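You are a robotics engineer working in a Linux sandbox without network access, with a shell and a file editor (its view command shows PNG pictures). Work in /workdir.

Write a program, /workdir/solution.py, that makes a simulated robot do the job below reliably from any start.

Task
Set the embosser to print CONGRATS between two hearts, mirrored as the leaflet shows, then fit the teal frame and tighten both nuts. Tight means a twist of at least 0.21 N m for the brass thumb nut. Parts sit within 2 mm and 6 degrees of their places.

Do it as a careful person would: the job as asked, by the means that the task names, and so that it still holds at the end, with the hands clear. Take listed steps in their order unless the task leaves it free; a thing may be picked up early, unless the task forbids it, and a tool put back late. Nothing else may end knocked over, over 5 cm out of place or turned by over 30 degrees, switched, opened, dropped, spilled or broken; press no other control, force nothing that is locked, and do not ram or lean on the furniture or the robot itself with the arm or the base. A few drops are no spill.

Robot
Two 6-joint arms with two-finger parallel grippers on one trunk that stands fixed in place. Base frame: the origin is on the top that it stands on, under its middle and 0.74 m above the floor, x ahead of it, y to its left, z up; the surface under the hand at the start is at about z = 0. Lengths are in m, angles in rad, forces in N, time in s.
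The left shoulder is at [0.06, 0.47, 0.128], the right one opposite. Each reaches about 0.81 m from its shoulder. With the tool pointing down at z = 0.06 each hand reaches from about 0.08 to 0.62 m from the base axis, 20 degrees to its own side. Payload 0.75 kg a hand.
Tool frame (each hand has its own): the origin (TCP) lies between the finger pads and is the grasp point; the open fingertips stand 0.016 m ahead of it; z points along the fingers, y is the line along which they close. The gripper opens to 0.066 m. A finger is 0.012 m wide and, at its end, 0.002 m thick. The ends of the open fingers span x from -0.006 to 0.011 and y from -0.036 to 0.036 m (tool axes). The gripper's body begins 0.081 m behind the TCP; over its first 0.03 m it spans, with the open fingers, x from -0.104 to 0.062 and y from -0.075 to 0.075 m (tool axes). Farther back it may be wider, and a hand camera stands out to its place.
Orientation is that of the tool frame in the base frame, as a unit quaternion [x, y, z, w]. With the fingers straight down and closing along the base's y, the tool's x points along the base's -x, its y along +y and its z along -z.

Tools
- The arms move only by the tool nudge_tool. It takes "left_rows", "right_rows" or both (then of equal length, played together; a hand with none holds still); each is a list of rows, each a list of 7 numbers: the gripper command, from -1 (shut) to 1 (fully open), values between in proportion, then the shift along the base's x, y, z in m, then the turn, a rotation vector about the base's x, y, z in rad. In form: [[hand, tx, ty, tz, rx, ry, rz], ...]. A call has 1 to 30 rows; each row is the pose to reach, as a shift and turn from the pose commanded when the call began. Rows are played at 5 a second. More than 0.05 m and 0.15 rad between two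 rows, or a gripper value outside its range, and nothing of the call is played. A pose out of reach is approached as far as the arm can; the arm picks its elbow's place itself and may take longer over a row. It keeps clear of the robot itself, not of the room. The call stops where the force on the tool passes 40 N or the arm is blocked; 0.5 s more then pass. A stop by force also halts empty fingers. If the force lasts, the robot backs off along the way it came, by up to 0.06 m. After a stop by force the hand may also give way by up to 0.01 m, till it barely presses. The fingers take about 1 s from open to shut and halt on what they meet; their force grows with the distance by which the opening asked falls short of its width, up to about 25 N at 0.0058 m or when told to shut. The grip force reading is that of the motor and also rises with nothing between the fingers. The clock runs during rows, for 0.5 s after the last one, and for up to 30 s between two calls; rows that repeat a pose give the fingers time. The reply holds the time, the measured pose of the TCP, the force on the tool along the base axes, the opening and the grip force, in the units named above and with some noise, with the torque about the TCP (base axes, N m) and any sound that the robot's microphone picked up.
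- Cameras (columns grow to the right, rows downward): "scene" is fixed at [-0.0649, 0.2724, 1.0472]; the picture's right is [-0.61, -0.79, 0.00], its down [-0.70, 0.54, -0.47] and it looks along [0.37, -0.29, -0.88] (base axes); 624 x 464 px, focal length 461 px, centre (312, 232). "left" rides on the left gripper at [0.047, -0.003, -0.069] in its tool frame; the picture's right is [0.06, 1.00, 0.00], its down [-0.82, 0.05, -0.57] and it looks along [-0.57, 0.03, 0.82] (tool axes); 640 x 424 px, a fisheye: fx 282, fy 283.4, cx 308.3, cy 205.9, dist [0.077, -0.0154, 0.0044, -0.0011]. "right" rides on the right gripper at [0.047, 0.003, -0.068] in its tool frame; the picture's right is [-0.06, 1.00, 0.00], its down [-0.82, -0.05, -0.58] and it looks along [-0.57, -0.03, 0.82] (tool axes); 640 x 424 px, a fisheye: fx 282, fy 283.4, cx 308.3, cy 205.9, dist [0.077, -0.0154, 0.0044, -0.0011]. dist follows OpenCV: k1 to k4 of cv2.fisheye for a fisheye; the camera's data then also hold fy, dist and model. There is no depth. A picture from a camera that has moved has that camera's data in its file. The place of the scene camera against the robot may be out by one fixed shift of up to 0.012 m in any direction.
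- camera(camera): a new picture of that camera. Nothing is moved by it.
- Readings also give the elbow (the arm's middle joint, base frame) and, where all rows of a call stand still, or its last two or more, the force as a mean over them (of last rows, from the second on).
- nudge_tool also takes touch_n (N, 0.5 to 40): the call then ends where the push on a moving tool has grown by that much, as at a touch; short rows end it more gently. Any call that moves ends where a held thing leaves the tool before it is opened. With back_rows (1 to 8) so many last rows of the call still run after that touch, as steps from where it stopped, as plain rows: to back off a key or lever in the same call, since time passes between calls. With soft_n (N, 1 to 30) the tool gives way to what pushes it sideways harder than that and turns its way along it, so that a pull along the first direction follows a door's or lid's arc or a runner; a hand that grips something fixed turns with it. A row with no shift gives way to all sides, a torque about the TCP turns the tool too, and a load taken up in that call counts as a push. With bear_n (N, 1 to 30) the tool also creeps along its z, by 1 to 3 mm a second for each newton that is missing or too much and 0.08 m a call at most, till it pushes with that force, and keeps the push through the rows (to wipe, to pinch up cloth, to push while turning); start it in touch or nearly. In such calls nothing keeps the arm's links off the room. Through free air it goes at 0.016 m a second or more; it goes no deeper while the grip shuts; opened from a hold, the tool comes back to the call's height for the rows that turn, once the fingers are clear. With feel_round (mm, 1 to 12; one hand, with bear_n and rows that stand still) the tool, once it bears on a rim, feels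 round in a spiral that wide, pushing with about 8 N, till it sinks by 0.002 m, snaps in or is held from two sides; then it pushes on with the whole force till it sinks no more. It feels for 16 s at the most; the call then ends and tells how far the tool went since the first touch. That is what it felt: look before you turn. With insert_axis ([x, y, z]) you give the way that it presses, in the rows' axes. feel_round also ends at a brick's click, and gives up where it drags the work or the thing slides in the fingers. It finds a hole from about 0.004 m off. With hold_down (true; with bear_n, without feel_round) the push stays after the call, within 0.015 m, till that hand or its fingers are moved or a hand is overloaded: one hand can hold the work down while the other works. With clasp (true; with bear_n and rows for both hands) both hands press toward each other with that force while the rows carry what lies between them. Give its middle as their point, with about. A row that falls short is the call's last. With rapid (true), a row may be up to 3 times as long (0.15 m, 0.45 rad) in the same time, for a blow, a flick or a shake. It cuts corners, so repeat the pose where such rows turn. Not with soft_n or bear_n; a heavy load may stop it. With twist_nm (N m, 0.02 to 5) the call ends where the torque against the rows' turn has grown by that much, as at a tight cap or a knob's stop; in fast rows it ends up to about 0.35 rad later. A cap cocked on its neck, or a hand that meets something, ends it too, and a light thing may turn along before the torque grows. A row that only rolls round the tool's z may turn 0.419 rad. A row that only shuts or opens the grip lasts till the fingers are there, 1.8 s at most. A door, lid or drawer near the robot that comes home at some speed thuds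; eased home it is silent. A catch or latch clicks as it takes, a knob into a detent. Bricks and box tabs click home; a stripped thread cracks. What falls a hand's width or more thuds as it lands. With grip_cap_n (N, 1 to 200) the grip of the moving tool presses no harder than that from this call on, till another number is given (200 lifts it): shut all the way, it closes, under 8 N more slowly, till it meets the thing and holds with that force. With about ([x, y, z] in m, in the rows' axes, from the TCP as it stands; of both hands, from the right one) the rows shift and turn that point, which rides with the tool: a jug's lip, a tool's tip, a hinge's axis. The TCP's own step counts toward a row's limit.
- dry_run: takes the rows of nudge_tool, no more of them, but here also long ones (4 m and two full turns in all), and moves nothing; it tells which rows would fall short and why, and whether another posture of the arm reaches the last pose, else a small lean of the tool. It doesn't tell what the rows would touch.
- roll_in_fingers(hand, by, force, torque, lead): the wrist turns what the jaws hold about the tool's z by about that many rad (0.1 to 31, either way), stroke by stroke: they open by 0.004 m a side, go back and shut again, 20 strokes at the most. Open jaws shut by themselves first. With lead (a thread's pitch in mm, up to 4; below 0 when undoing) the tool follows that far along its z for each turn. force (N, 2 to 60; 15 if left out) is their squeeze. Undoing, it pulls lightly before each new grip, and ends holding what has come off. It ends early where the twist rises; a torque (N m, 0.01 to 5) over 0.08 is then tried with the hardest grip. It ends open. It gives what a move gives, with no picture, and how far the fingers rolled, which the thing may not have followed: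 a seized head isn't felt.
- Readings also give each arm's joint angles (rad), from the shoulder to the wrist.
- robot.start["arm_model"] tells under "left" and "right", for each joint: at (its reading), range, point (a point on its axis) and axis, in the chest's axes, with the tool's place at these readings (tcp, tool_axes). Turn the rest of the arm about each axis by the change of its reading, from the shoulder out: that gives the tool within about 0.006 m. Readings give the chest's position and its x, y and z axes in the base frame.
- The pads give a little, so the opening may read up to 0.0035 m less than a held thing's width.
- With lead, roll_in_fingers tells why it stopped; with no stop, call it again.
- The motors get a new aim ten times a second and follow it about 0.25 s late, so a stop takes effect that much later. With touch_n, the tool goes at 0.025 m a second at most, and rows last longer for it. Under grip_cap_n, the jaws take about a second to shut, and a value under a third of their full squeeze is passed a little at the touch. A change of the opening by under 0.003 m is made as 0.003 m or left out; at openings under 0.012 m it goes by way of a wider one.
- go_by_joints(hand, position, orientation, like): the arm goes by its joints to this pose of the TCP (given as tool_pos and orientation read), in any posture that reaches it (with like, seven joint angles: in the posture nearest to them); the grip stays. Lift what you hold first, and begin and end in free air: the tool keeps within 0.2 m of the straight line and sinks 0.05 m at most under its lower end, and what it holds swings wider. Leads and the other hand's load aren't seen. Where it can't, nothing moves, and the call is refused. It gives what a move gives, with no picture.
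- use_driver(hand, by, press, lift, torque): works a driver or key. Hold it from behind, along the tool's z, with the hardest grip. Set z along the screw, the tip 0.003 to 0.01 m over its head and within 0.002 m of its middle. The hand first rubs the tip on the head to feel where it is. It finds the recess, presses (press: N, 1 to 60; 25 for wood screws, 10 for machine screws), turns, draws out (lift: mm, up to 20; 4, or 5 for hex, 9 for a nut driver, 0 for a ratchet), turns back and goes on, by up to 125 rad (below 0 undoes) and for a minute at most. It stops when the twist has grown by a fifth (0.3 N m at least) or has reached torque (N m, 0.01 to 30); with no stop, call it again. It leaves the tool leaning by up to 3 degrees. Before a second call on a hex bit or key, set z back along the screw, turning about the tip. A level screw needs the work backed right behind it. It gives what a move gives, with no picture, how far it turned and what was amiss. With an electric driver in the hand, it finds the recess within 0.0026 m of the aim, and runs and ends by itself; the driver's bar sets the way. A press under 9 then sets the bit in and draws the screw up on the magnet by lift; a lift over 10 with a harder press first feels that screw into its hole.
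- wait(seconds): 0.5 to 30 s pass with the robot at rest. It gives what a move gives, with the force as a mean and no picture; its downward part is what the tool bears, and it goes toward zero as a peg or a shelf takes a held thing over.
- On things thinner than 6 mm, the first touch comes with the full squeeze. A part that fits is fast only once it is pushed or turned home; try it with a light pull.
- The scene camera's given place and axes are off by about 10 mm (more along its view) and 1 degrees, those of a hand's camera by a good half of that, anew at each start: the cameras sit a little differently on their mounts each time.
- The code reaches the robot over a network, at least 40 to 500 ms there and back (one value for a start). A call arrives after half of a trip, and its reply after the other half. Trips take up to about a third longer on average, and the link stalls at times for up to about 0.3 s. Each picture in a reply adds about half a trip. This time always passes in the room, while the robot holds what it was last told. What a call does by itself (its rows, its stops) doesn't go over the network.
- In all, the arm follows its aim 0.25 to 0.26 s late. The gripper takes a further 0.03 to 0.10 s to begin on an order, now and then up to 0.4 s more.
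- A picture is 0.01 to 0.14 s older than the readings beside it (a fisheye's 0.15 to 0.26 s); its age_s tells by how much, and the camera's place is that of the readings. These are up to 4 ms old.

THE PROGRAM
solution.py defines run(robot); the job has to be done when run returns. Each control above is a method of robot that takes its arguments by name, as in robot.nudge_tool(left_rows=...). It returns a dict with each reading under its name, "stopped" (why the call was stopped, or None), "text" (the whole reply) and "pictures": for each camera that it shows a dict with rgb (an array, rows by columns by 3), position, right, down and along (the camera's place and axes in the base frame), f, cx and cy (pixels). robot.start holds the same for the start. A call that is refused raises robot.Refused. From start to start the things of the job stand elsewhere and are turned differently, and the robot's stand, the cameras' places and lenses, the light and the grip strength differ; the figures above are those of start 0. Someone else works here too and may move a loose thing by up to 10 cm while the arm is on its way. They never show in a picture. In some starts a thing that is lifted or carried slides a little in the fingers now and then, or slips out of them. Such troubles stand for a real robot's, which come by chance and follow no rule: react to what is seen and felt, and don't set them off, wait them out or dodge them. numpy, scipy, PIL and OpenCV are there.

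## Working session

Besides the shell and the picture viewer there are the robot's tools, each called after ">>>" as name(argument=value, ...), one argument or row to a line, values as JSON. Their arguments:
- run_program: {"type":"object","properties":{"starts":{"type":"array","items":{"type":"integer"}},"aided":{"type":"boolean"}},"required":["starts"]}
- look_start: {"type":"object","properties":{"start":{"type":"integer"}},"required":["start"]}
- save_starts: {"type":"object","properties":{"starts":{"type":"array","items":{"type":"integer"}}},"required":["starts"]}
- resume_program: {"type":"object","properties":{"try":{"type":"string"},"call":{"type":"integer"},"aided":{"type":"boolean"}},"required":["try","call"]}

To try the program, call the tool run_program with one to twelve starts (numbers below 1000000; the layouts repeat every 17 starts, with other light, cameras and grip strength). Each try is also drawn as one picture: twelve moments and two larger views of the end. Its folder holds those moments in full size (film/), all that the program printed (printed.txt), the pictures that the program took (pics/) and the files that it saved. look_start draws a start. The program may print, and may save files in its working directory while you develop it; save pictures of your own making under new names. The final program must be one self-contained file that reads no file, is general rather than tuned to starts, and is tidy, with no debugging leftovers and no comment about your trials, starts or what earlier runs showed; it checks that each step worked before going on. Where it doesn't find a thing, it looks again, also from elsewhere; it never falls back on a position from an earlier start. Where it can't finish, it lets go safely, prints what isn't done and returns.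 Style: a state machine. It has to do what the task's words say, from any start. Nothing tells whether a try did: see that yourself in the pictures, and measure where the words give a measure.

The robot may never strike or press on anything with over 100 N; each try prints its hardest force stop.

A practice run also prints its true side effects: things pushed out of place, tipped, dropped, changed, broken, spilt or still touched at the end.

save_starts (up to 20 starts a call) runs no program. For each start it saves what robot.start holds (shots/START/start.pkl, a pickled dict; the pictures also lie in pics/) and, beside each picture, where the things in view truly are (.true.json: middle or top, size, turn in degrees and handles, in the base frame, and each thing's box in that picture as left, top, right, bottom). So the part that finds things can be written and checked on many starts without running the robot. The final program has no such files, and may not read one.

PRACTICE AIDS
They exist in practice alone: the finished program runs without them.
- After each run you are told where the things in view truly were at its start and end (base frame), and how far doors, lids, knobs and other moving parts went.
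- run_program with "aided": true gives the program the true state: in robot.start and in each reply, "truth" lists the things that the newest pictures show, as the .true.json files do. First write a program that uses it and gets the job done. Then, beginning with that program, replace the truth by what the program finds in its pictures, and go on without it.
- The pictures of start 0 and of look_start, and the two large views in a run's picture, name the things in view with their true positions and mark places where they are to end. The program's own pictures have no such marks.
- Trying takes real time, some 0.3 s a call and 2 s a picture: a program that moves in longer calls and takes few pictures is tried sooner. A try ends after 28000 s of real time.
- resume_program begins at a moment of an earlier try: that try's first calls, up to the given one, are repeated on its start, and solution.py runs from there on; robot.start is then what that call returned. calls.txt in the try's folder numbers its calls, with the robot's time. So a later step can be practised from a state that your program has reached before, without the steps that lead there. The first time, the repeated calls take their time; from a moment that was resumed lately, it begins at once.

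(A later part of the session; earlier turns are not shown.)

```bash
cd /workdir && cat src/b_edges.py
```

```text
# ---------------------------------------------------------------- pictures and outline fitting

class Lens:
    """The fisheye of a hand camera."""

    def __init__(self, picture):
        self.f = np.array([picture["f"], picture.get("fy", picture["f"])], float)
        self.c = np.array([picture["cx"], picture["cy"]], float)
        self.k = np.array(picture["dist"], float)
        self.shape = picture["rgb"].shape[:2]
        v, u = np.mgrid[:self.shape[0], :self.shape[1]]
        self.grid = self.rays(np.stack([u, v], -1)).astype(np.float32)
        self.inside = self.grid[..., 2] > math.cos(60 * DEG)

    def _bend(self, t):
        t2 = t * t
        return 1 + t2 * (self.k[0] + t2 * (self.k[1] + t2 * (self.k[2] + t2 * self.k[3])))

    def project(self, X):
        r = np.hypot(X[..., 0], X[..., 1]) + 1e-12
        t = np.minimum(np.arctan2(r, X[..., 2]), 1.6)
        return X[..., :2] * (t * self._bend(t) / r)[..., None] * self.f + self.c

    def rays(self, uv):
        xy = (np.asarray(uv, float) - self.c) / self.f
        bent = np.linalg.norm(xy, axis=-1) + 1e-12
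        t = bent
        for _ in range(10):
            t = bent / self._bend(t)
        return np.concatenate([xy * (np.sin(t) / bent)[..., None], np.cos(t)[..., None]], -1)


class Photo:
    """A white-balanced picture with one channel for each colour that matters."""

    def __init__(self, rgb, lens):
        self.lens = lens
        img = cv2.GaussianBlur(rgb.astype(np.float32), (0, 0), 0.6)
        some = img[::4, ::4][lens.inside[::4, ::4]]
        top = some.max(1)
        grey = some[(top > 0.55 * np.percentile(top, 75)) & (top < 250)]
        chroma = np.log(grey[:, [0, 2]] + 1) - np.log(grey[:, 1:2] + 1)
        cast = np.median(chroma, 0)
        for radius in (0.15, 0.08, 0.05):
            near = np.linalg.norm(chroma - cast, axis=1) < radius
            if near.any():
                cast = np.median(chroma[near], 0)
        level = np.median(grey[:, 1])
        balanced = img / (np.exp([cast[0], 0, cast[1]]) * level).astype(np.float32)
        red, green, blue = np.log(balanced + 0.08).transpose(2, 0, 1)
        yellow, glare = (red + green) / 2 - blue, self._glare(img)
        self.channels = {"light": np.log(balanced.mean(2) + 0.25), "red": red - 1.3 * green + 0.3 * blue,
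                         "teal": (green + blue) / 2 - red, "yellow": yellow,
                         "yellow or glare": np.maximum(yellow, 0.9 * glare - 0.1),
                         "brass": np.maximum(balanced @ np.float32([0.6, 0.4, -1]), 1.4 * glare - 1)}
        self.clear = lens.inside.copy()

    @staticmethod
    def _glare(img):
        """Where polished brass may be too bright to show its colour: small patches that are burnt out."""
        bright = img[..., :2].min(2)
        around = cv2.resize(cv2.medianBlur(bright[::8, ::8].astype(np.uint8), 17), bright.shape[::-1])
        floor = around.clip(233, 247).astype(np.float32) + 3
        return np.clip((bright - floor) / (0.75 * (255 - floor)), 0, 1) * (around < 247)

    def sample(self, channel, uv):
        uv = np.asarray(uv, np.float32)
        return cv2.remap(self.channels[channel], uv[..., 0], uv[..., 1], cv2.INTER_LINEAR,
                         borderMode=cv2.BORDER_REPLICATE)

    def shows(self, uv):
        h, w = self.clear.shape
        u, v = np.round(uv[..., 0]).astype(int), np.round(uv[..., 1]).astype(int)
        return (u > 1) & (u < w - 2) & (v > 1) & (v < h - 2) & self.clear[v.clip(0, h - 1), u.clip(0, w - 1)]


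CHANNELS = ("light", "red", "teal", "brass")
BLEED = np.array([0, 0, 0, 0.6])        # pixels by which a bright ground eats into an edge of each channel


class Outline:
    """Sample points on the edges of a part, in its own frame.

    Each has its tangent, the way along which the channel rises (zero if either way may),
    and a face that must look at the camera. Boxes (low and high corner) hide what lies behind them.
    """

    def __init__(self, boxes=()):
        self.rows = np.zeros((0, 14))
        self.boxes = [(np.eye(4), np.array(lo, float), np.array(hi, float)) for lo, hi in boxes]

    def add(self, points, tangents, rising=(0, 0, 0), face=(0, 0, 0), channel="light", tag=0):
        rows = np.zeros((len(points), 14))
        rows[:, 0:3], rows[:, 3:6], rows[:, 6:9], rows[:, 9:12] = points, unit(tangents), rising, unit(face)
        rows[:, 12], rows[:, 13] = CHANNELS.index(channel), tag
        self.rows = np.vstack([self.rows, rows])

    def line(self, a, b, pitch, *args, trim=1.2 * MM, **kwargs):
        a, b = np.array(a, float), np.array(b, float)
        length = np.linalg.norm(b - a)
        count = max(1, round((length - 2 * trim) / pitch))
        along = (trim + (np.arange(count) + 0.5) / count * (length - 2 * trim)) / length
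        self.add(a + along[:, None] * (b - a), b - a, *args, **kwargs)

    def circle(self, centre, radius, count, outward, **kwargs):
        angles = np.arange(count) * 2 * math.pi / count
        out = np.stack([np.cos(angles), np.sin(angles), 0 * angles], 1)
        self.add(np.array(centre) + radius * out, np.cross(UP, out), outward * out, **kwargs)

    def joined(self, other, T=np.eye(4)):
        both = Outline()
        rows = other.rows.copy()
        rows[:, :12] = (rows[:, :12].reshape(-1, 4, 3) @ T[:3, :3].T).reshape(-1, 12)
        rows[:, :3] += T[:3, 3]
        both.rows = np.vstack([self.rows, rows])
        both.boxes = self.boxes + moved_boxes(other.boxes, T)
        return both


def moved_boxes(boxes, T):
    return [(T @ B, lo, hi) for B, lo, hi in boxes]


def hidden(points, eye, boxes, grow=0.0):
    """Which points lie behind one of the boxes, seen from the eye."""
    out = np.zeros(len(points), bool)
    for B, lo, hi in boxes:
        back = inv(B)
        start = apply(back, points)
        way = apply(back, eye) - start
        way[np.abs(way) < 1e-9] = 1e-9
        a, b = (lo - grow - start) / way, (hi + grow - start) / way
        enter, leave = np.minimum(a, b).max(1), np.maximum(a, b).min(1)
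        out |= (enter < leave) & (leave > 0) & (enter < 1)
    return out


class Fit:
    """Result of an outline fit: the pose in the camera, how firmly and which way the edges pull, and what matched."""

    def __init__(self, T, info, pull, rows, error):
        self.T, self.info, self.pull, self.rows, self.error = T, info, pull, rows, error
        self.count = int(np.sum(error < 1.0))
        self.share = self.count / max(len(error), 1)

    def share_of(self, tag, if_none=0.0):
        error = self.error[self.rows[:, 13] == tag]
        return float(np.mean(error < 1.0)) if len(error) > 3 else if_none

    def turned(self, angle):
        """The same fit, for a part that looks alike when it is turned by this angle."""
        turn = flat(0, 0, angle)
        A = adjoint(turn)
        return Fit(self.T @ turn, A.T @ self.info @ A, A.T @ self.pull, self.rows, self.error)


def edge_candidates(photo, outline, T, reach, blockers, far):
    """For each visible outline point: the edges along its normal, and how a small step moves it there."""
    rows, eye = outline.rows, inv(T)[:3, 3]
    to_eye = eye - rows[:, :3]
    uv = photo.lens.project(apply(T, rows[:, :3]))
    keep = photo.shows(uv) & (np.sum(unit(to_eye) * rows[:, 9:12], 1) >= np.where(rows[:, 9:12].any(1), 0.06, -1))
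    keep &= np.linalg.norm(to_eye, axis=1) < far
    keep[keep] = ~hidden(rows[keep, :3], eye, outline.boxes, -0.15 * MM)
    keep[keep] = ~hidden(rows[keep, :3], eye, blockers, 1.2 * MM)
    rows, uv = rows[keep], uv[keep]
    if len(rows) < 6:
        return None
    points = rows[:, :3]
    flow = np.stack([(photo.lens.project(apply(T, points + 1e-5 * axis)) - uv) / 1e-5 for axis in np.eye(3)], -1)
    tangent = unit(np.einsum("nij,nj->ni", flow, rows[:, 3:6]))
    normal = tangent[:, ::-1] * [-1, 1]
    across = np.einsum("ni,nij->nj", normal, flow)
    sign = np.sign(np.sum(across * rows[:, 6:9], 1))
    s = np.arange(-reach - 1.5, reach + 1.6, 0.5)
    slope = np.zeros((len(rows), len(s) - 4))
    for index in np.unique(rows[:, 12]):
        mine = rows[:, 12] == index
        line = uv[mine, None] + normal[mine, None] * s[:, None]
        profile = sum(photo.sample(CHANNELS[int(index)], line + side * tangent[mine, None]) for side in (-1.2, 0, 1.2))
        slope[mine] = (profile[:, 4:] + profile[:, 3:-1] - profile[:, 1:-3] - profile[:, :-4]) / 9
    slope = np.where(sign[:, None] == 0, np.abs(slope), slope * sign[:, None])
    before, here, after = slope[:, :-2], slope[:, 1:-1], slope[:, 2:]
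    peaks = np.where((here > before) & (here >= after) & (here > 0.008), here, 0)
    place = s[3:-3] + 0.25 * (before - after) / np.minimum(before - 2 * here + after, -1e-9)
    place -= (sign * BLEED[rows[:, 12].astype(int)])[:, None]
    best = np.argsort(-peaks, 1)[:, :4]
    peaks, place = np.take_along_axis(peaks, best, 1), np.take_along_axis(place, best, 1)
    weight = peaks / (peaks + 0.02) * np.sqrt(peaks / (peaks[:, :1] + 1e-9))
    return rows, np.hstack([across, np.cross(points, across)]), np.where(peaks > 0, place, 1e3), weight


def fit_outline(photo, outline, T, cov, blockers=(), far=0.6, starts=60):
    """Finds a part near the pose T (in the camera), which is uncertain by cov (in the part's axes)."""
    prior = np.linalg.inv(cov)
    rng = np.random.default_rng(0)
    total = np.zeros(6)
    found = edge_candidates(photo, outline, T, 1, blockers, far)
    if found is None:
        return None
    wide = float(np.clip(2.5 * np.sqrt(np.percentile(np.einsum("ni,ij,nj->n", found[1], cov, found[1]), 80)), 3, 40))
    for reach, tries, widths in ((wide, starts, np.geomspace(max(wide / 4, 1.5), 1.0, 9)),
                                 (max(3.0, wide / 4), 1, (1.5, 1.0, 1.0, 0.7)), (2.5, 1, (0.7, 0.6, 0.5, 0.5))):
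        found = edge_candidates(photo, outline, T @ step_to_pose(total), round(reach), blockers, far)
        if found is None:
            return None
        rows, J, place, weight = found
        outer = (J[:, :, None] * J[:, None, :]).reshape(len(J), 36)
        steps = rng.standard_normal((tries, 6)) @ np.linalg.cholesky(cov).T
        steps[0] = 0
        for width in widths:
            miss = place - (steps @ J.T)[..., None]
            pull = weight / (1 + (miss / width) ** 2) ** 2
            trust = pull / (pull.sum(2, keepdims=True) + 0.1) / (2 * width ** 2)
            info = (trust.sum(2) @ outer).reshape(-1, 6, 6)
            force = (trust * miss).sum(2) @ J - (steps + total) @ prior
            steps = steps + np.linalg.solve(info + prior, force[..., None])[..., 0]
        miss = place - (steps @ J.T)[..., None]
        score = (weight / (1 + miss ** 2)).max(2).sum(1)
        best = int(np.argmax(score - 0.5 * np.einsum("mi,ij,mj->m", steps + total, prior, steps + total)))
        total = pose_to_step(step_to_pose(total) @ step_to_pose(steps[best]))
    return Fit(T @ step_to_pose(total), info[best], prior @ total, rows, np.abs(miss[best]).min(1))
```

```bash
cd /workdir && cat src/f_scene.py
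```

```text
# ---------------------------------------------------------------- finding things

TABLE = np.array([[0.0, -0.7], [0.68, 0.32]])       # the part of the top that is searched
CELLS = np.stack(np.meshgrid(*[np.arange(*ends, 0.02) for ends in TABLE.T], [0.02], indexing="ij"), -1)[:, :, 0]
SLIDE = spread(*mm(0.5, 0.2, 2), 0.004, 0.008, 0.004)       # how a thing may move between the fingers
NUDGE = on_table(2 * MM, 0.01)                              # and on the table
# the larger moves that are tried where a thing fits badly: each a step from its believed pose, and a doubt
SHOVES = [(shift(x), on_table(3 * MM, 0.02)) for x in mm(0, -7, 7, -14, 14, -21, 21)]


def slips(thing):
    """The like for a held thing, which may also swivel between the pads."""
    pads = inv(thing.local) @ shift(z=10 * MM)
    return [(pads @ pose(rot(Y_AXIS * angle)) @ inv(pads), 4 * SLIDE + anyhow(1.5 * MM, 0.06))
            for angle in (0, 0.2, -0.2, 0.4, -0.4, 0.6, -0.6, 0.8, -0.8)]


def closeness(point, radius):
    return np.exp(-0.5 * np.sum((CELLS - point)[..., :2] ** 2, -1) / radius ** 2)


def corners(box):
    B, lo, hi = box
    return apply(B, list(itertools.product(*zip(lo, hi))))


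# how well a patch of colour matches a part, and the share of its outline that shows; a fallen nut has no fit
Sighting = collections.namedtuple("Sighting", "score share kind outline fit pose")


class View:
    """A picture of a hand camera, with that hand's fingers masked out."""

    def __init__(self, arm, rgb):
        self.arm, self.photo = arm, Photo(rgb, arm.lens)
        self.hulls = [apply(arm.pose(), hull) for hull in finger_hulls(arm.opening)]
        self.photo.clear &= ~self.silhouette(self.hulls, 2)
        self.seen, self.attempts = set(), {}

    def eye(self):
        return self.arm.camera.position()

    def pixels(self, points):
        return self.arm.lens.project(apply(inv(self.arm.camera.pose()), points))

    def silhouette(self, hulls, margin):
        mask = np.zeros(self.arm.lens.shape, np.uint8)
        for hull in hulls:
            dense = np.linspace(hull[:, None], hull[None], 8).reshape(-1, 3)
            cv2.fillConvexPoly(mask, cv2.convexHull(np.round(self.pixels(dense)).astype(np.int32)), 1)
        return cv2.dilate(mask, np.ones((2 * margin + 1,) * 2, np.uint8)) > 0

    def sharpness(self, points):
        """Pixels to the millimetre on a level surface, along its foreshortened way."""
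        way = self.eye() - points
        return self.arm.lens.f[0] * MM * way[..., 2] / np.sum(way ** 2, -1)

    def on_level(self, rays, z):
        rays = rays @ self.arm.camera.pose()[:3, :3].T
        eye = self.eye()
        return eye + rays * ((z - eye[2]) / np.minimum(rays[..., 2:], -0.05))

    def blobs(self, channel, threshold, skip=None, share=0.45):
        """For each patch of colour: the rays of its core, and whether all of it is in sight."""
        value = cv2.GaussianBlur(self.photo.channels[channel], (0, 0), 0.8)
        clear = self.photo.clear if skip is None else self.photo.clear & ~skip
        inner = cv2.erode(clear.astype(np.uint8), np.ones((3, 3), np.uint8), borderValue=0) > 0
        _, labels, stats, _ = cv2.connectedComponentsWithStats(((value > threshold) & clear).astype(np.uint8))
        for label in np.flatnonzero(stats[1:, 4] > 25) + 1:
            u, v, w, h = stats[label, :4]
            window = np.s_[v:v + h, u:u + w]
            core = labels[window] == label
            core &= value[window] > share * np.percentile(value[window][core], 90)
            yield self.arm.lens.grid[window][core], bool(inner[window][core].all())

    def sweep(self, outline, low, high, yaws, cell):
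        """The pose on the table, between two corners, at which the outline best agrees with the picture."""
        rows = outline.rows[outline.rows[:, 6:8].any(1)]
        pad = math.ceil(np.linalg.norm(rows[:, :2], axis=1).max() / cell) + 1
        nx, ny = np.ceil(np.subtract(high, low) / cell).astype(int)
        grid = (np.moveaxis(np.mgrid[-pad:nx + pad, -pad:ny + pad, :1], 0, -1)[:, :, 0]) * cell + np.r_[low, 0]
        heights, slopes = rows[:, 2].round(2), {}
        for z in np.unique(heights):
            uv = self.pixels(grid + z * UP)
            slope = np.array(np.gradient(cv2.GaussianBlur(self.photo.sample("light", uv), (0, 0), 0.7)))
            slopes[z] = slope / (np.hypot(*slope) + 0.03) * self.photo.shows(uv)
        found = []
        for yaw in yaws:
            R, score = rot(UP * yaw), np.zeros((nx, ny), np.float32)
            for row, z in zip(rows, heights):
                i, j = np.round((R @ row[:3])[:2] / cell).astype(int) + pad
                rising, part = unit((R @ row[6:9])[:2]), slopes[z][:, i:i + nx, j:j + ny]
                score += rising[0] * part[0] + rising[1] * part[1]
            i, j = np.unravel_index(score.argmax(), score.shape)
            found.append((score[i, j], flat(low[0] + i * cell, low[1] + j * cell, yaw)))
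        return max(found, key=lambda entry: entry[0])[1]


class Lies:
    """The ways in which a nut may lie: upright, upside down, on its collar's rim, on its knurl, or leaning."""

    def __init__(self):
        ways = [(0, 0), (180, 0), *itertools.product((46, 90, 68, 112, 135, 162), range(0, 360, 10))]
        self.poses = np.array([flat(0, 0, heading * DEG) @ lying(Y_AXIS * tilt * DEG) for tilt, heading in ways])
        self.leaning = np.array([tilt not in (0, 46, 90, 180) for tilt, _ in ways])

    def _about_middle(self, points):
        return np.einsum("hij,nj->hni", self.poses[:, :3, :3], points - MIDDLE)

    def _silhouettes(self, view, points, z):
        """For each way: where the nut's middle would be, and by how much its silhouette would miss the points'."""
        eye = view.eye()
        sight = unit(points.mean(0) - eye)
        across = unit(np.cross(sight, X_AXIS))
        axes = np.stack([across, np.cross(sight, across), sight], 1)

        def reaches(cloud):
            local = (cloud - eye) @ axes
            return (local[..., :2] / local[..., 2:] @ RING[:, :2].T).max(-2)

        distances = (z + self.poses[:, 2] @ np.r_[MIDDLE, 1] - eye[2])[:, None] / sight[2]
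        middles = eye + distances * sight
        misses = distances * (reaches(points) - reaches(middles[:, None] + self._about_middle(NUT_RIMS)))
        misses += 0.2 * MM + distances / view.arm.lens.f[0]     # a patch of colour is about a pixel too small
        aside = misses @ RING * 2 / len(RING)
        misses -= aside @ RING.T
        aside = aside @ axes.T
        return middles + aside - aside[:, 2:] * sight / sight[2], np.sqrt(misses.var(1) + 0.3 * misses.mean(1) ** 2)

    def fallen(self, view, points, z, bore_shows):
        """How well, and at what pose, a fallen nut on a level at z explains a patch of brass; None if no better
        than an upright one. The end that faces the camera should show its bore; only the top end is flat."""
        middles, misses = self._silhouettes(view, points, z)
        facing = self.poses[:, :3, 2] @ unit(view.eye() - points.mean(0))
        rings = np.vstack([radius * RING for radius in mm(2.4, 5.3, 10)])
        ends = np.where(facing[:, None, None] > 0, *map(self._about_middle, (rings + NUT_HEIGHT * UP, rings)))
        bore, inner, outer = np.hsplit(view.photo.sample("light", view.pixels(middles[:, None] + ends)), 3)
        uneven = np.abs(np.mean(np.hsplit(outer - inner, 2), 0)).mean(1)
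        flaws = 1 - np.clip((inner - bore) / 0.3, -1, 1).mean(1) + np.maximum(3 * np.sign(facing) * (uneven - 0.1), 0)
        plain = np.minimum(np.abs(facing) / 0.6, 1) ** 2
        costs = misses / MM + 0.2 * self.leaning + plain * flaws + (1 - plain) * (1 if bore_shows else 0.35)
        best = costs.argmin()
        if misses[best] > 0.65 * MM or costs[best] > min(1.15, costs[0] - 0.2):
            return None
        R = self.poses[best, :3, :3]
        return 1 - costs[best] / 2, pose(R, middles[best] - R @ MIDDLE)


def extent(points):
    """Middle, short side, long side and the long side's direction of the rectangle round some points."""
    middle, sides, angle = cv2.minAreaRect((points[:, :2] / MM).astype(np.float32))
    return mm(*middle), min(sides) * MM, max(sides) * MM, (angle + 90 * (sides[1] > sides[0])) * DEG


def across_the_table(T):
    """The same pose of a symmetric bar, with its x axis to the robot's right."""
    return T if T[1, 0] < 0 else T @ flat(0, 0, math.pi)


class Scene:
    """The things on the table, as the hand cameras have seen them."""

    YAWS = np.arange(48) * 7.5 * DEG

    def __init__(self, robot):
        self.belief = Belief()
        self.arms = [Arm(robot, side, self.belief) for side in ("right", "left")]
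        self.glyphs = {letter: Glyph(letter) for letter in STROKES}
        self.templates = np.array([[standard(glyph.drawn(1.15 * Glyph.PATCH @ rot(UP * yaw) + glyph.middle))
                                    for yaw in self.YAWS] for glyph in self.glyphs.values()])
        self.nut_outline, self.lies = nut_outline(), Lies()
        self.nut_lost = False               # from then on a nut may have fallen over
        self.rail = self.frame = self.leaflet = None
        self.parts = []                     # tiles and nuts
        self.clutter = []                   # boxes round other things that may stand tall
        self.unseen = np.ones(CELLS.shape[:2])      # for each cell of the table: how likely it hides a part
        self.visits = np.zeros(CELLS.shape[:2])     # and how often it has been searched since a part went missing
        for arm in self.arms:
            self.measure_mount(arm, robot.start["pictures"][arm.side]["rgb"])

    def things(self):
        return [thing for thing in (self.rail, self.frame, self.leaflet, *self.parts) if thing]

    def loose(self):
        return [part for part in self.parts if part.carrier is None]

    def forget(self, thing):
        """The thing is not where it was believed to be, but it will not be far."""
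        if thing is self.frame:
            self.frame = None
        elif thing in self.parts:
            self.parts.remove(thing)
            self.nut_lost |= thing.kind == "nut"
            self.unseen += 10 * closeness(thing.position(), 0.07)
            self.visits *= 1 - closeness(thing.position(), 0.1)
        thing.put(thing.pose(), np.eye(6))

    def likeliest_hiding_place(self):
        """The middle of the stretch of table that most needs a look."""
        cells = CELLS.reshape(-1, 3)
        covered = hidden(cells, 100 * UP, self.clutter + self.leaflet.boxes()).reshape(self.unseen.shape)
        score = cv2.GaussianBlur(self.unseen * ~covered, (0, 0), 2.2, borderType=cv2.BORDER_CONSTANT)
        target = cells[np.argmax(score * 0.3 ** self.visits)]
        self.visits += closeness(target, 0.05)
        return target

    def pin_frame(self, home):
        """On its studs the frame has next to no play, and the countersinks of its holes show."""
        self.frame.put(self.rail.pose() @ home, spread(*mm(0.3, 0.3, 0.1), 0.001, 0.0005, 0.002), self.rail)
        self.frame.outline = frame_outline(4.5 * MM)

    def doubt_heading(self, arm):
        """One arm alone cannot tell an error of its first joint from a turn of all things about that joint."""
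        way, twist = np.eye(len(self.belief.cov))[arm.slot.start], arm.sensitivity()[:, arm.slot.start]
        for thing in self.things():
            way[thing.slot] = adjoint(inv(thing.pose())) @ twist
        self.belief.cov += (1.3 * DEG) ** 2 * np.outer(way, way)

    # -- following known things

    def measure_mount(self, arm, rgb):
        """Finds how the camera sits on its hand, from the fingers that it sees."""
        fingers = Thing(self.belief, "fingers", finger_outline(arm.opening), np.eye(4), anyhow(0.2 * MM, 0.002), arm)
        T, H = self.belief.expect(fingers, arm.camera)
        photo, best = Photo(rgb, arm.lens), None
        for leap in sorted(itertools.product(mm(0, -8, 8), mm(0, -8, 8), mm(0, -11, 11, -22, 22)), key=np.linalg.norm):
            fit = fit_outline(photo, fingers.outline, shift(*leap) @ T, H @ self.belief.cov @ H.T, starts=300)
            if fit and (best is None or fit.count * fit.share > best.count * best.share):
                best = fit
            if best and best.share > 0.93 and best.count > 115:
                break
        if best and best.share > 0.6:
            self.belief.absorb(fingers, arm.camera, best)

    def riders(self, view, carrier):
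        """The things that ride on the carrier and are large enough in the picture to be measured."""
        return [thing for thing in self.things()
                if thing.carrier is carrier and (thing is self.frame or view.sharpness(thing.position()) > 1)]

    def blockers(self, thing, T, riders):
        """The boxes of other things that may hide the thing at T, in its axes."""
        others = [other for other in self.things() if other not in (thing, self.rail, *riders)]
        if thing in self.parts:
            others = [other for other in others
                      if other not in self.parts or np.linalg.norm(other.position() - T[:3, 3]) < 0.12]
        return moved_boxes([box for other in others for box in other.boxes()], inv(T))

    def fit(self, view, thing, leap=np.eye(4), extra=0.0, starts=80, riders=()):
        T, H = self.belief.expect(thing, view.arm.camera)
        cov = 2 * H @ self.belief.cov @ H.T + anyhow(0.15 * MM, 0.001) + extra
        outline = thing.outline
        for rider in riders:
            outline = outline.joined(rider.outline, rider.local)
        blockers = self.blockers(thing, thing.pose() @ leap, riders)
        return fit_outline(view.photo, outline, T @ leap, cov, blockers, starts=starts)

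    def track(self, view, thing, stray=0.0, leaps=(), share=0.55, count=30, riders=()):
        """Measures a thing near where it is believed to be: it may have strayed a little, or made one of the leaps.
        Together with its riders it is measured only roughly, but no single edge can mislead."""
        fit = self.fit(view, thing, extra=stray, riders=riders)
        if fit and (fit.share < (share if thing.carrier in self.arms else 0.8) or fit.share_of(ACROSS, 1.0) < 0.5):
            to_beat = fit.count + 4
            for leap, cov in leaps:
                other = self.fit(view, thing, leap, cov, riders=riders)
                if other and other.count > to_beat and other.share > fit.share + 0.03:
                    fit, stray, to_beat = other, cov, other.count
        view.attempts[thing] = fit
        if not fit or fit.share < share or fit.count < count:
            return
        T, H = self.belief.expect(thing, view.arm.camera)
        surprise, expected = pose_to_step(inv(T) @ fit.T), H @ self.belief.cov @ H.T + anyhow(0.15 * MM, 0.003)
        if np.any(stray) and surprise @ np.linalg.solve(expected, surprise) > 25:
            thing.doubt(stray + np.outer(surprise, surprise))
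        self.belief.absorb(thing, view.arm.camera, fit, 4 if riders else 1)
        view.seen.add(thing)

    def observe(self, arm):
        """Takes a picture and brings everything that it shows up to date."""
        view = View(arm, arm.snap())
        riders = self.riders(view, self.rail) if self.rail else []
        if riders:
            self.track(view, self.rail, NUDGE, SHOVES, riders=riders)
        for thing in self.things():
            if thing.carrier in self.arms:
                thing.doubt(SLIDE / 40)
                self.track(view, thing, SLIDE, slips(thing), share=0.62)
            elif thing in riders and thing is not self.frame:
                thing.doubt(on_table(0.05 * MM, 0.002))
                self.track(view, thing, on_table(0.5 * MM, 0.02), share=0.62, count=20)
            elif thing in riders or riders and thing is self.rail:
                self.track(view, thing)
            elif thing in (self.rail, self.frame):
                self.track(view, thing, NUDGE, SHOVES)
        if self.rail:
            self.find_parts(view)
        return view

    def _best_of(self, view, thing, guesses, share, count):
        """Puts the thing at the guess (a pose and a doubt) that fits best, if any fits well."""
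        before, riders, fits = thing.pose(), self.riders(view, thing), []
        for guess, cov in guesses:
            thing.put(guess, cov)
            fits.append((self.fit(view, thing, starts=300, riders=riders), guess, cov))
        fits = [entry for entry in fits if entry[0] and entry[0].share > share and entry[0].count > count]
        if not fits:
            thing.put(before, on_table(0.01, 0.05))
            return False
        enough = 0.97 * max(fit.count * fit.share for fit, _, _ in fits)
        fit, guess, cov = next(entry for entry in fits if entry[0].count * entry[0].share >= enough)
        thing.put(guess, 4 * cov)
        self.belief.absorb(thing, view.arm.camera, fit, 4 if riders else 1)
        self.track(view, thing)
        return True

    # -- finding the large things

    @staticmethod
    def _teal_bars(view, z):
        """The poses that the frame may have, if it lies at this height."""
        for rays, whole in view.blobs("teal", 0.3):
            middle, width, length, yaw = extent(view.on_level(rays, z + FRAME_HEIGHT))
            if 0.03 < width < 0.085 and 0.22 < length < 0.42:
                slack = 0 if whole else max(0.32 - length, 0) / 2
                yield from (across_the_table(flat(*middle, yaw, z) @ shift(x)) for x in {-slack, 0, slack})

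    def find_frame(self, view):
        """At first the frame lies on the table. If it is lost later, it may lie on other things, and tilted."""
        frame = self.frame or Thing(self.belief, "frame", frame_outline(), np.eye(4), np.eye(6))
        level, tilted = on_table(0.02, 0.06), spread(0.02, 0.02, 0.01, 0.12, 0.06, 0.06)
        ways = [(0, level), (RAIL_TOP, level), (RAIL_TOP, tilted), (STUD_TOP, tilted)][:4 if self.rail else 1]
        if self._best_of(view, frame, [(T, cov) for z, cov in ways for T in self._teal_bars(view, z)], 0.65, 80):
            self.frame = frame
            return True
        return False

    def find_rail(self, view):
        rail = self.rail or Thing(self.belief, "rail", rail_outline(), np.eye(4), np.eye(6))
        if self.frame.carrier is rail:
            guesses = [(T @ shift(z=-RAIL_TOP), on_table(0.02, 0.06)) for T in self._teal_bars(view, RAIL_TOP)]
        else:
            best = view.sweep(rail.outline, (0.1, -0.5), (0.58, 0.2), np.arange(-120, -59, 2) * DEG, 2 * MM)
            guesses = [(best @ shift(k * POCKET_PITCH), on_table(3 * MM, 0.02)) for k in (-1, 0, 1)]
        if self._best_of(view, rail, guesses, 0.65, 100):
            self.rail = rail
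            return True
        return False

    def find_leaflet(self, view):
        leaflet = self.leaflet or Thing(self.belief, "leaflet", leaflet_outline(), np.eye(4), np.eye(6))
        behind = max(self.rail.position()[0], self.frame.position()[0]) + 0.025
        yaws = np.arange(-102, -77, 2) * DEG
        best = view.sweep(leaflet.outline, (behind, -0.45), (behind + 0.15, 0.15), yaws, 4 * MM)
        if self._best_of(view, leaflet, [(best, spread(*mm(8, 4, 1), 0.03, 0.002, 0.02))], 0.6, 45):
            self.leaflet = leaflet

    # -- finding tiles and nuts

    def _try_pose(self, view, outline, T, turn_sigma):
        """Fits a part that stands at about T; gives the fit and the pose that it finds."""
        camera = view.arm.camera.pose()
        reach = np.linalg.norm(T[:3, 3] - camera[:3, 3])
        cov = spread(*np.array([0.008, 0.008, 0.005]) * (reach + 0.08), 0.006, 0.006, turn_sigma)
        near = [box for thing in self.parts if 0.015 < np.linalg.norm(thing.position() - T[:3, 3]) < 0.07
                for box in thing.boxes()]
        fit = fit_outline(view.photo, outline, inv(camera) @ T, cov, moved_boxes(near, inv(T)), starts=12)
        return fit, fit and camera @ fit.T

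    def _read_tile(self, view, points, z):
        middle = points.mean(0)
        scores = self.templates @ standard(view.photo.sample("red", view.pixels(middle + 1.15 * Glyph.PATCH)))
        best = None
        for index in np.argsort(-scores.max(1))[:3]:
            if scores[index].max() < max(0.55, scores.max() - 0.1):
                break
            glyph = list(self.glyphs.values())[index]
            guess = flat(*middle[:2], self.YAWS[scores[index].argmax()], z) @ shift(*-glyph.middle)
            fit, T = self._try_pose(view, glyph.outline, guess, 0.12)
            if fit and glyph.letter == "O":
                fit, T = max((self._try_pose(view, glyph.outline, guess @ flat(0, 0, turn * DEG), 0.15)
                              for turn in range(0, 180, 22)), key=lambda entry: entry[0].count if entry[0] else 0)
            if fit and fit.share_of(BODY) > 0.3:
                likeness = glyph.likeness(view.photo, fit.T)
                if likeness > 0.75 and (best is None or likeness > best.score):
                    best = Sighting(likeness, fit.share, glyph.letter, glyph.outline, fit, T)
        return best

    def _read_upright_nut(self, view, points, z):
        fit, T = self._try_pose(view, self.nut_outline, flat(*extent(points)[0], 0, z), 0.001)
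        if not fit or fit.share_of(BODY) < 0.6:
            return None
        uv = view.arm.lens.project(apply(fit.T, mm(1.5, 8)[:, None, None] * RING + NUT_HEIGHT * UP))
        bore, face = np.median(view.photo.sample("brass", uv) + view.photo.sample("light", uv), 1)
        return Sighting(fit.share, fit.share, "nut", self.nut_outline, fit, T) if face - bore > 0.15 else None

    def _read_nut(self, view, points, z):
        upright = self._read_upright_nut(view, points, z)
        if self.nut_lost and not hidden(points[:1], 100 * UP, self.clutter, 0.02)[0]:
            if fallen := self.lies.fallen(view, points, z, upright is not None):
                score, T = fallen
                return Sighting(score, 1.0, "nut", Outline(NUT_BOXES), None, T)
        return upright

    def _supports(self, view, ray, height):
        """The heights at which a part that is seen along this ray may stand."""
        heights = [0.0]
        for thing, top, half in ((self.rail, RAIL_TOP, mm(165, 32)), (self.frame, FRAME_HEIGHT, mm(163, 26))):
            if thing and thing.carrier not in self.arms:
                z = thing.position()[2] + top
                if np.all(np.abs(apply(inv(thing.pose()), view.on_level(ray, z + height))[:2]) < half):
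                    heights += [z, POCKET_FLOOR] if thing is self.rail else [z, z + NUT_REST] if thing.carrier else [z]
        return heights

    def _in_plain_sight(self, view, points, but=None):
        boxes = [box for thing in self.things() if thing is not but for box in thing.boxes()] + self.clutter
        return view.photo.shows(view.pixels(points)) & ~hidden(points, view.eye(), boxes, 2 * MM)

    def find_parts(self, view):
        """Updates the loose tiles and nuts from a picture: new ones, moved ones and ones that have gone."""
        skip = view.silhouette([corners(box) for thing in self.things() if thing.carrier or thing is self.leaflet
                                for box in thing.boxes() if thing is not self.frame or thing.carrier is view.arm], 2)
        missed, hints = self.loose(), []
        letters = "red", 0.16, 25.3 * MM, mm(7, 26), self._read_tile
        nuts = "yellow or glare", 0.42, 12 * MM, mm(16, 48), self._read_nut
        for channel, threshold, height, (least, most), read in (letters, nuts):
            for rays, whole in view.blobs(channel, threshold, skip):
                sightings, places = [], []
                for z in self._supports(view, rays.mean(0), height):
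                    points = view.on_level(rays, z + height)
                    _, width, length, _ = extent(points)
                    if least < length < most and view.sharpness(points.mean(0)) > 0.6:
                        places.append(points.mean(0))
                        sightings.append(whole and least < width and read(view, points, z))
                sightings = [sighting for sighting in sightings if sighting]
                if sightings:
                    part = self._note(view, max(sightings, key=lambda sighting: sighting.score + sighting.share))
                    missed = [other for other in missed if other is not part]
                else:
                    hints += places[:1]
        for part in missed:
            box = part.pose(), mm(-14, -14, 18), mm(14, 14, 27)
            if view.sharpness(part.position()) > max(0.8, 0.7 * part.quality) and \
                    self._in_plain_sight(view, corners(box), part).all():
                patch = view.silhouette([corners(box)], 0)
                if part.kind != "nut" or np.sum(view.photo.channels["yellow"][patch] > 0.42) < 20:
                    self.forget(part)
        self._update_unseen(view, hints)

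    def _update_unseen(self, view, hints):
        """What was in plain sight hides nothing, except where a patch of red or brass could not be made out."""
        cells = CELLS.reshape(-1, 3)
        shown = np.all([self._in_plain_sight(view, cells + offset) for offset in
                        mm((17, 0, 8), (-17, 0, 8), (0, 17, 8), (0, -17, 8))], 0) & (view.sharpness(cells) > 0.7)
        self.unseen *= np.where(shown, 0.15, 1).reshape(self.unseen.shape)
        for place in hints:
            if all(np.linalg.norm((place - part.position())[:2]) > 0.02 for part in self.parts):
                self.unseen = np.maximum(self.unseen, 6 * closeness(place, 0.025))

    def _note(self, view, sighting):
        """Adds a part, or brings one up to date. A poor sighting does not overrule a good one."""
        score, share, kind, outline, fit, T = sighting
        quality = score * min(share / 0.8, 1) ** 2 * view.sharpness(T[:3, 3])
        known = [part for part in self.loose() if np.linalg.norm(apply(part.pose() - T, MIDDLE)[:2]) < 0.014]
        part = known[0] if known else Thing(self.belief, kind, outline, T, np.eye(6))
        if not known:
            self.parts.append(part)
        period = 1e-3 if kind == "nut" else math.pi if kind in SAME_UPSIDE_DOWN else 2 * math.pi
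        turn = round(yaw_of(inv(T) @ part.pose()) / period) * period
        T = T @ flat(0, 0, turn)
        step = pose_to_step(inv(part.pose()) @ T)
        same = known and part.kind == kind and np.linalg.norm(step[3:]) < 0.25
        if same and fit and np.linalg.norm(step[:3]) < 2 * MM + 2 * MM / min(quality, part.quality):
            part.doubt(on_table(0.3 * MM, 0.02))
        elif quality > min(0.85 * part.quality, 1.2) or same:
            z = T[2, 3] if T[2, 3] > 5 * MM else 0.0
            part.put(flat(*T[:2, 3], yaw_of(T), z) if fit else T, on_table(0.01, 0.2) + spread(0, 0, z / 10, 0, 0, 0))
            part.quality = 0.0
        else:
            return part
        view.seen.add(part)
        part.kind, part.outline, part.quality = kind, outline, max(part.quality, quality)
        if fit:
            self.belief.absorb(part, view.arm.camera, fit.turned(turn))
        return part

    def doubt_readings(self, parts):
        """One of these parts may have been taken for what it is not."""
        for part in parts:
            part.quality = min(part.quality, 0.5)
            self.unseen += 3 * closeness(part.position(), 0.025)

    # -- finding what stands in the way

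    def find_clutter(self, view):
        """A wooden stand belongs to another kit: tall things stand on it, and beyond it."""
        skip = view.silhouette([corners(box) for box in self.leaflet.boxes()], 4) if self.leaflet else None
        for rays, _ in view.blobs("yellow", 0.33, skip):
            points = view.on_level(rays, 0.03)
            points = points[(view.eye()[2] - 0.03 > 0.65 * np.linalg.norm(points - view.eye(), axis=1)) &
                            np.all((points[:, :2] > TABLE[0]) & (points[:, :2] < TABLE[1]), 1)]
            if len(points) > 50:
                middle, width, length, yaw = extent(points)
                if width > 0.04 and length > 0.06:
                    away = math.copysign(math.pi / 2, middle[1] - self.rail.position()[1])
                    half = np.array([length, width, 0]) / 2
                    self.clutter += [(flat(*middle, yaw), -half, half + 0.115 * UP),
                                     (flat(*middle, away), mm(70, -60, 0), mm(400, 60, 135))]
```

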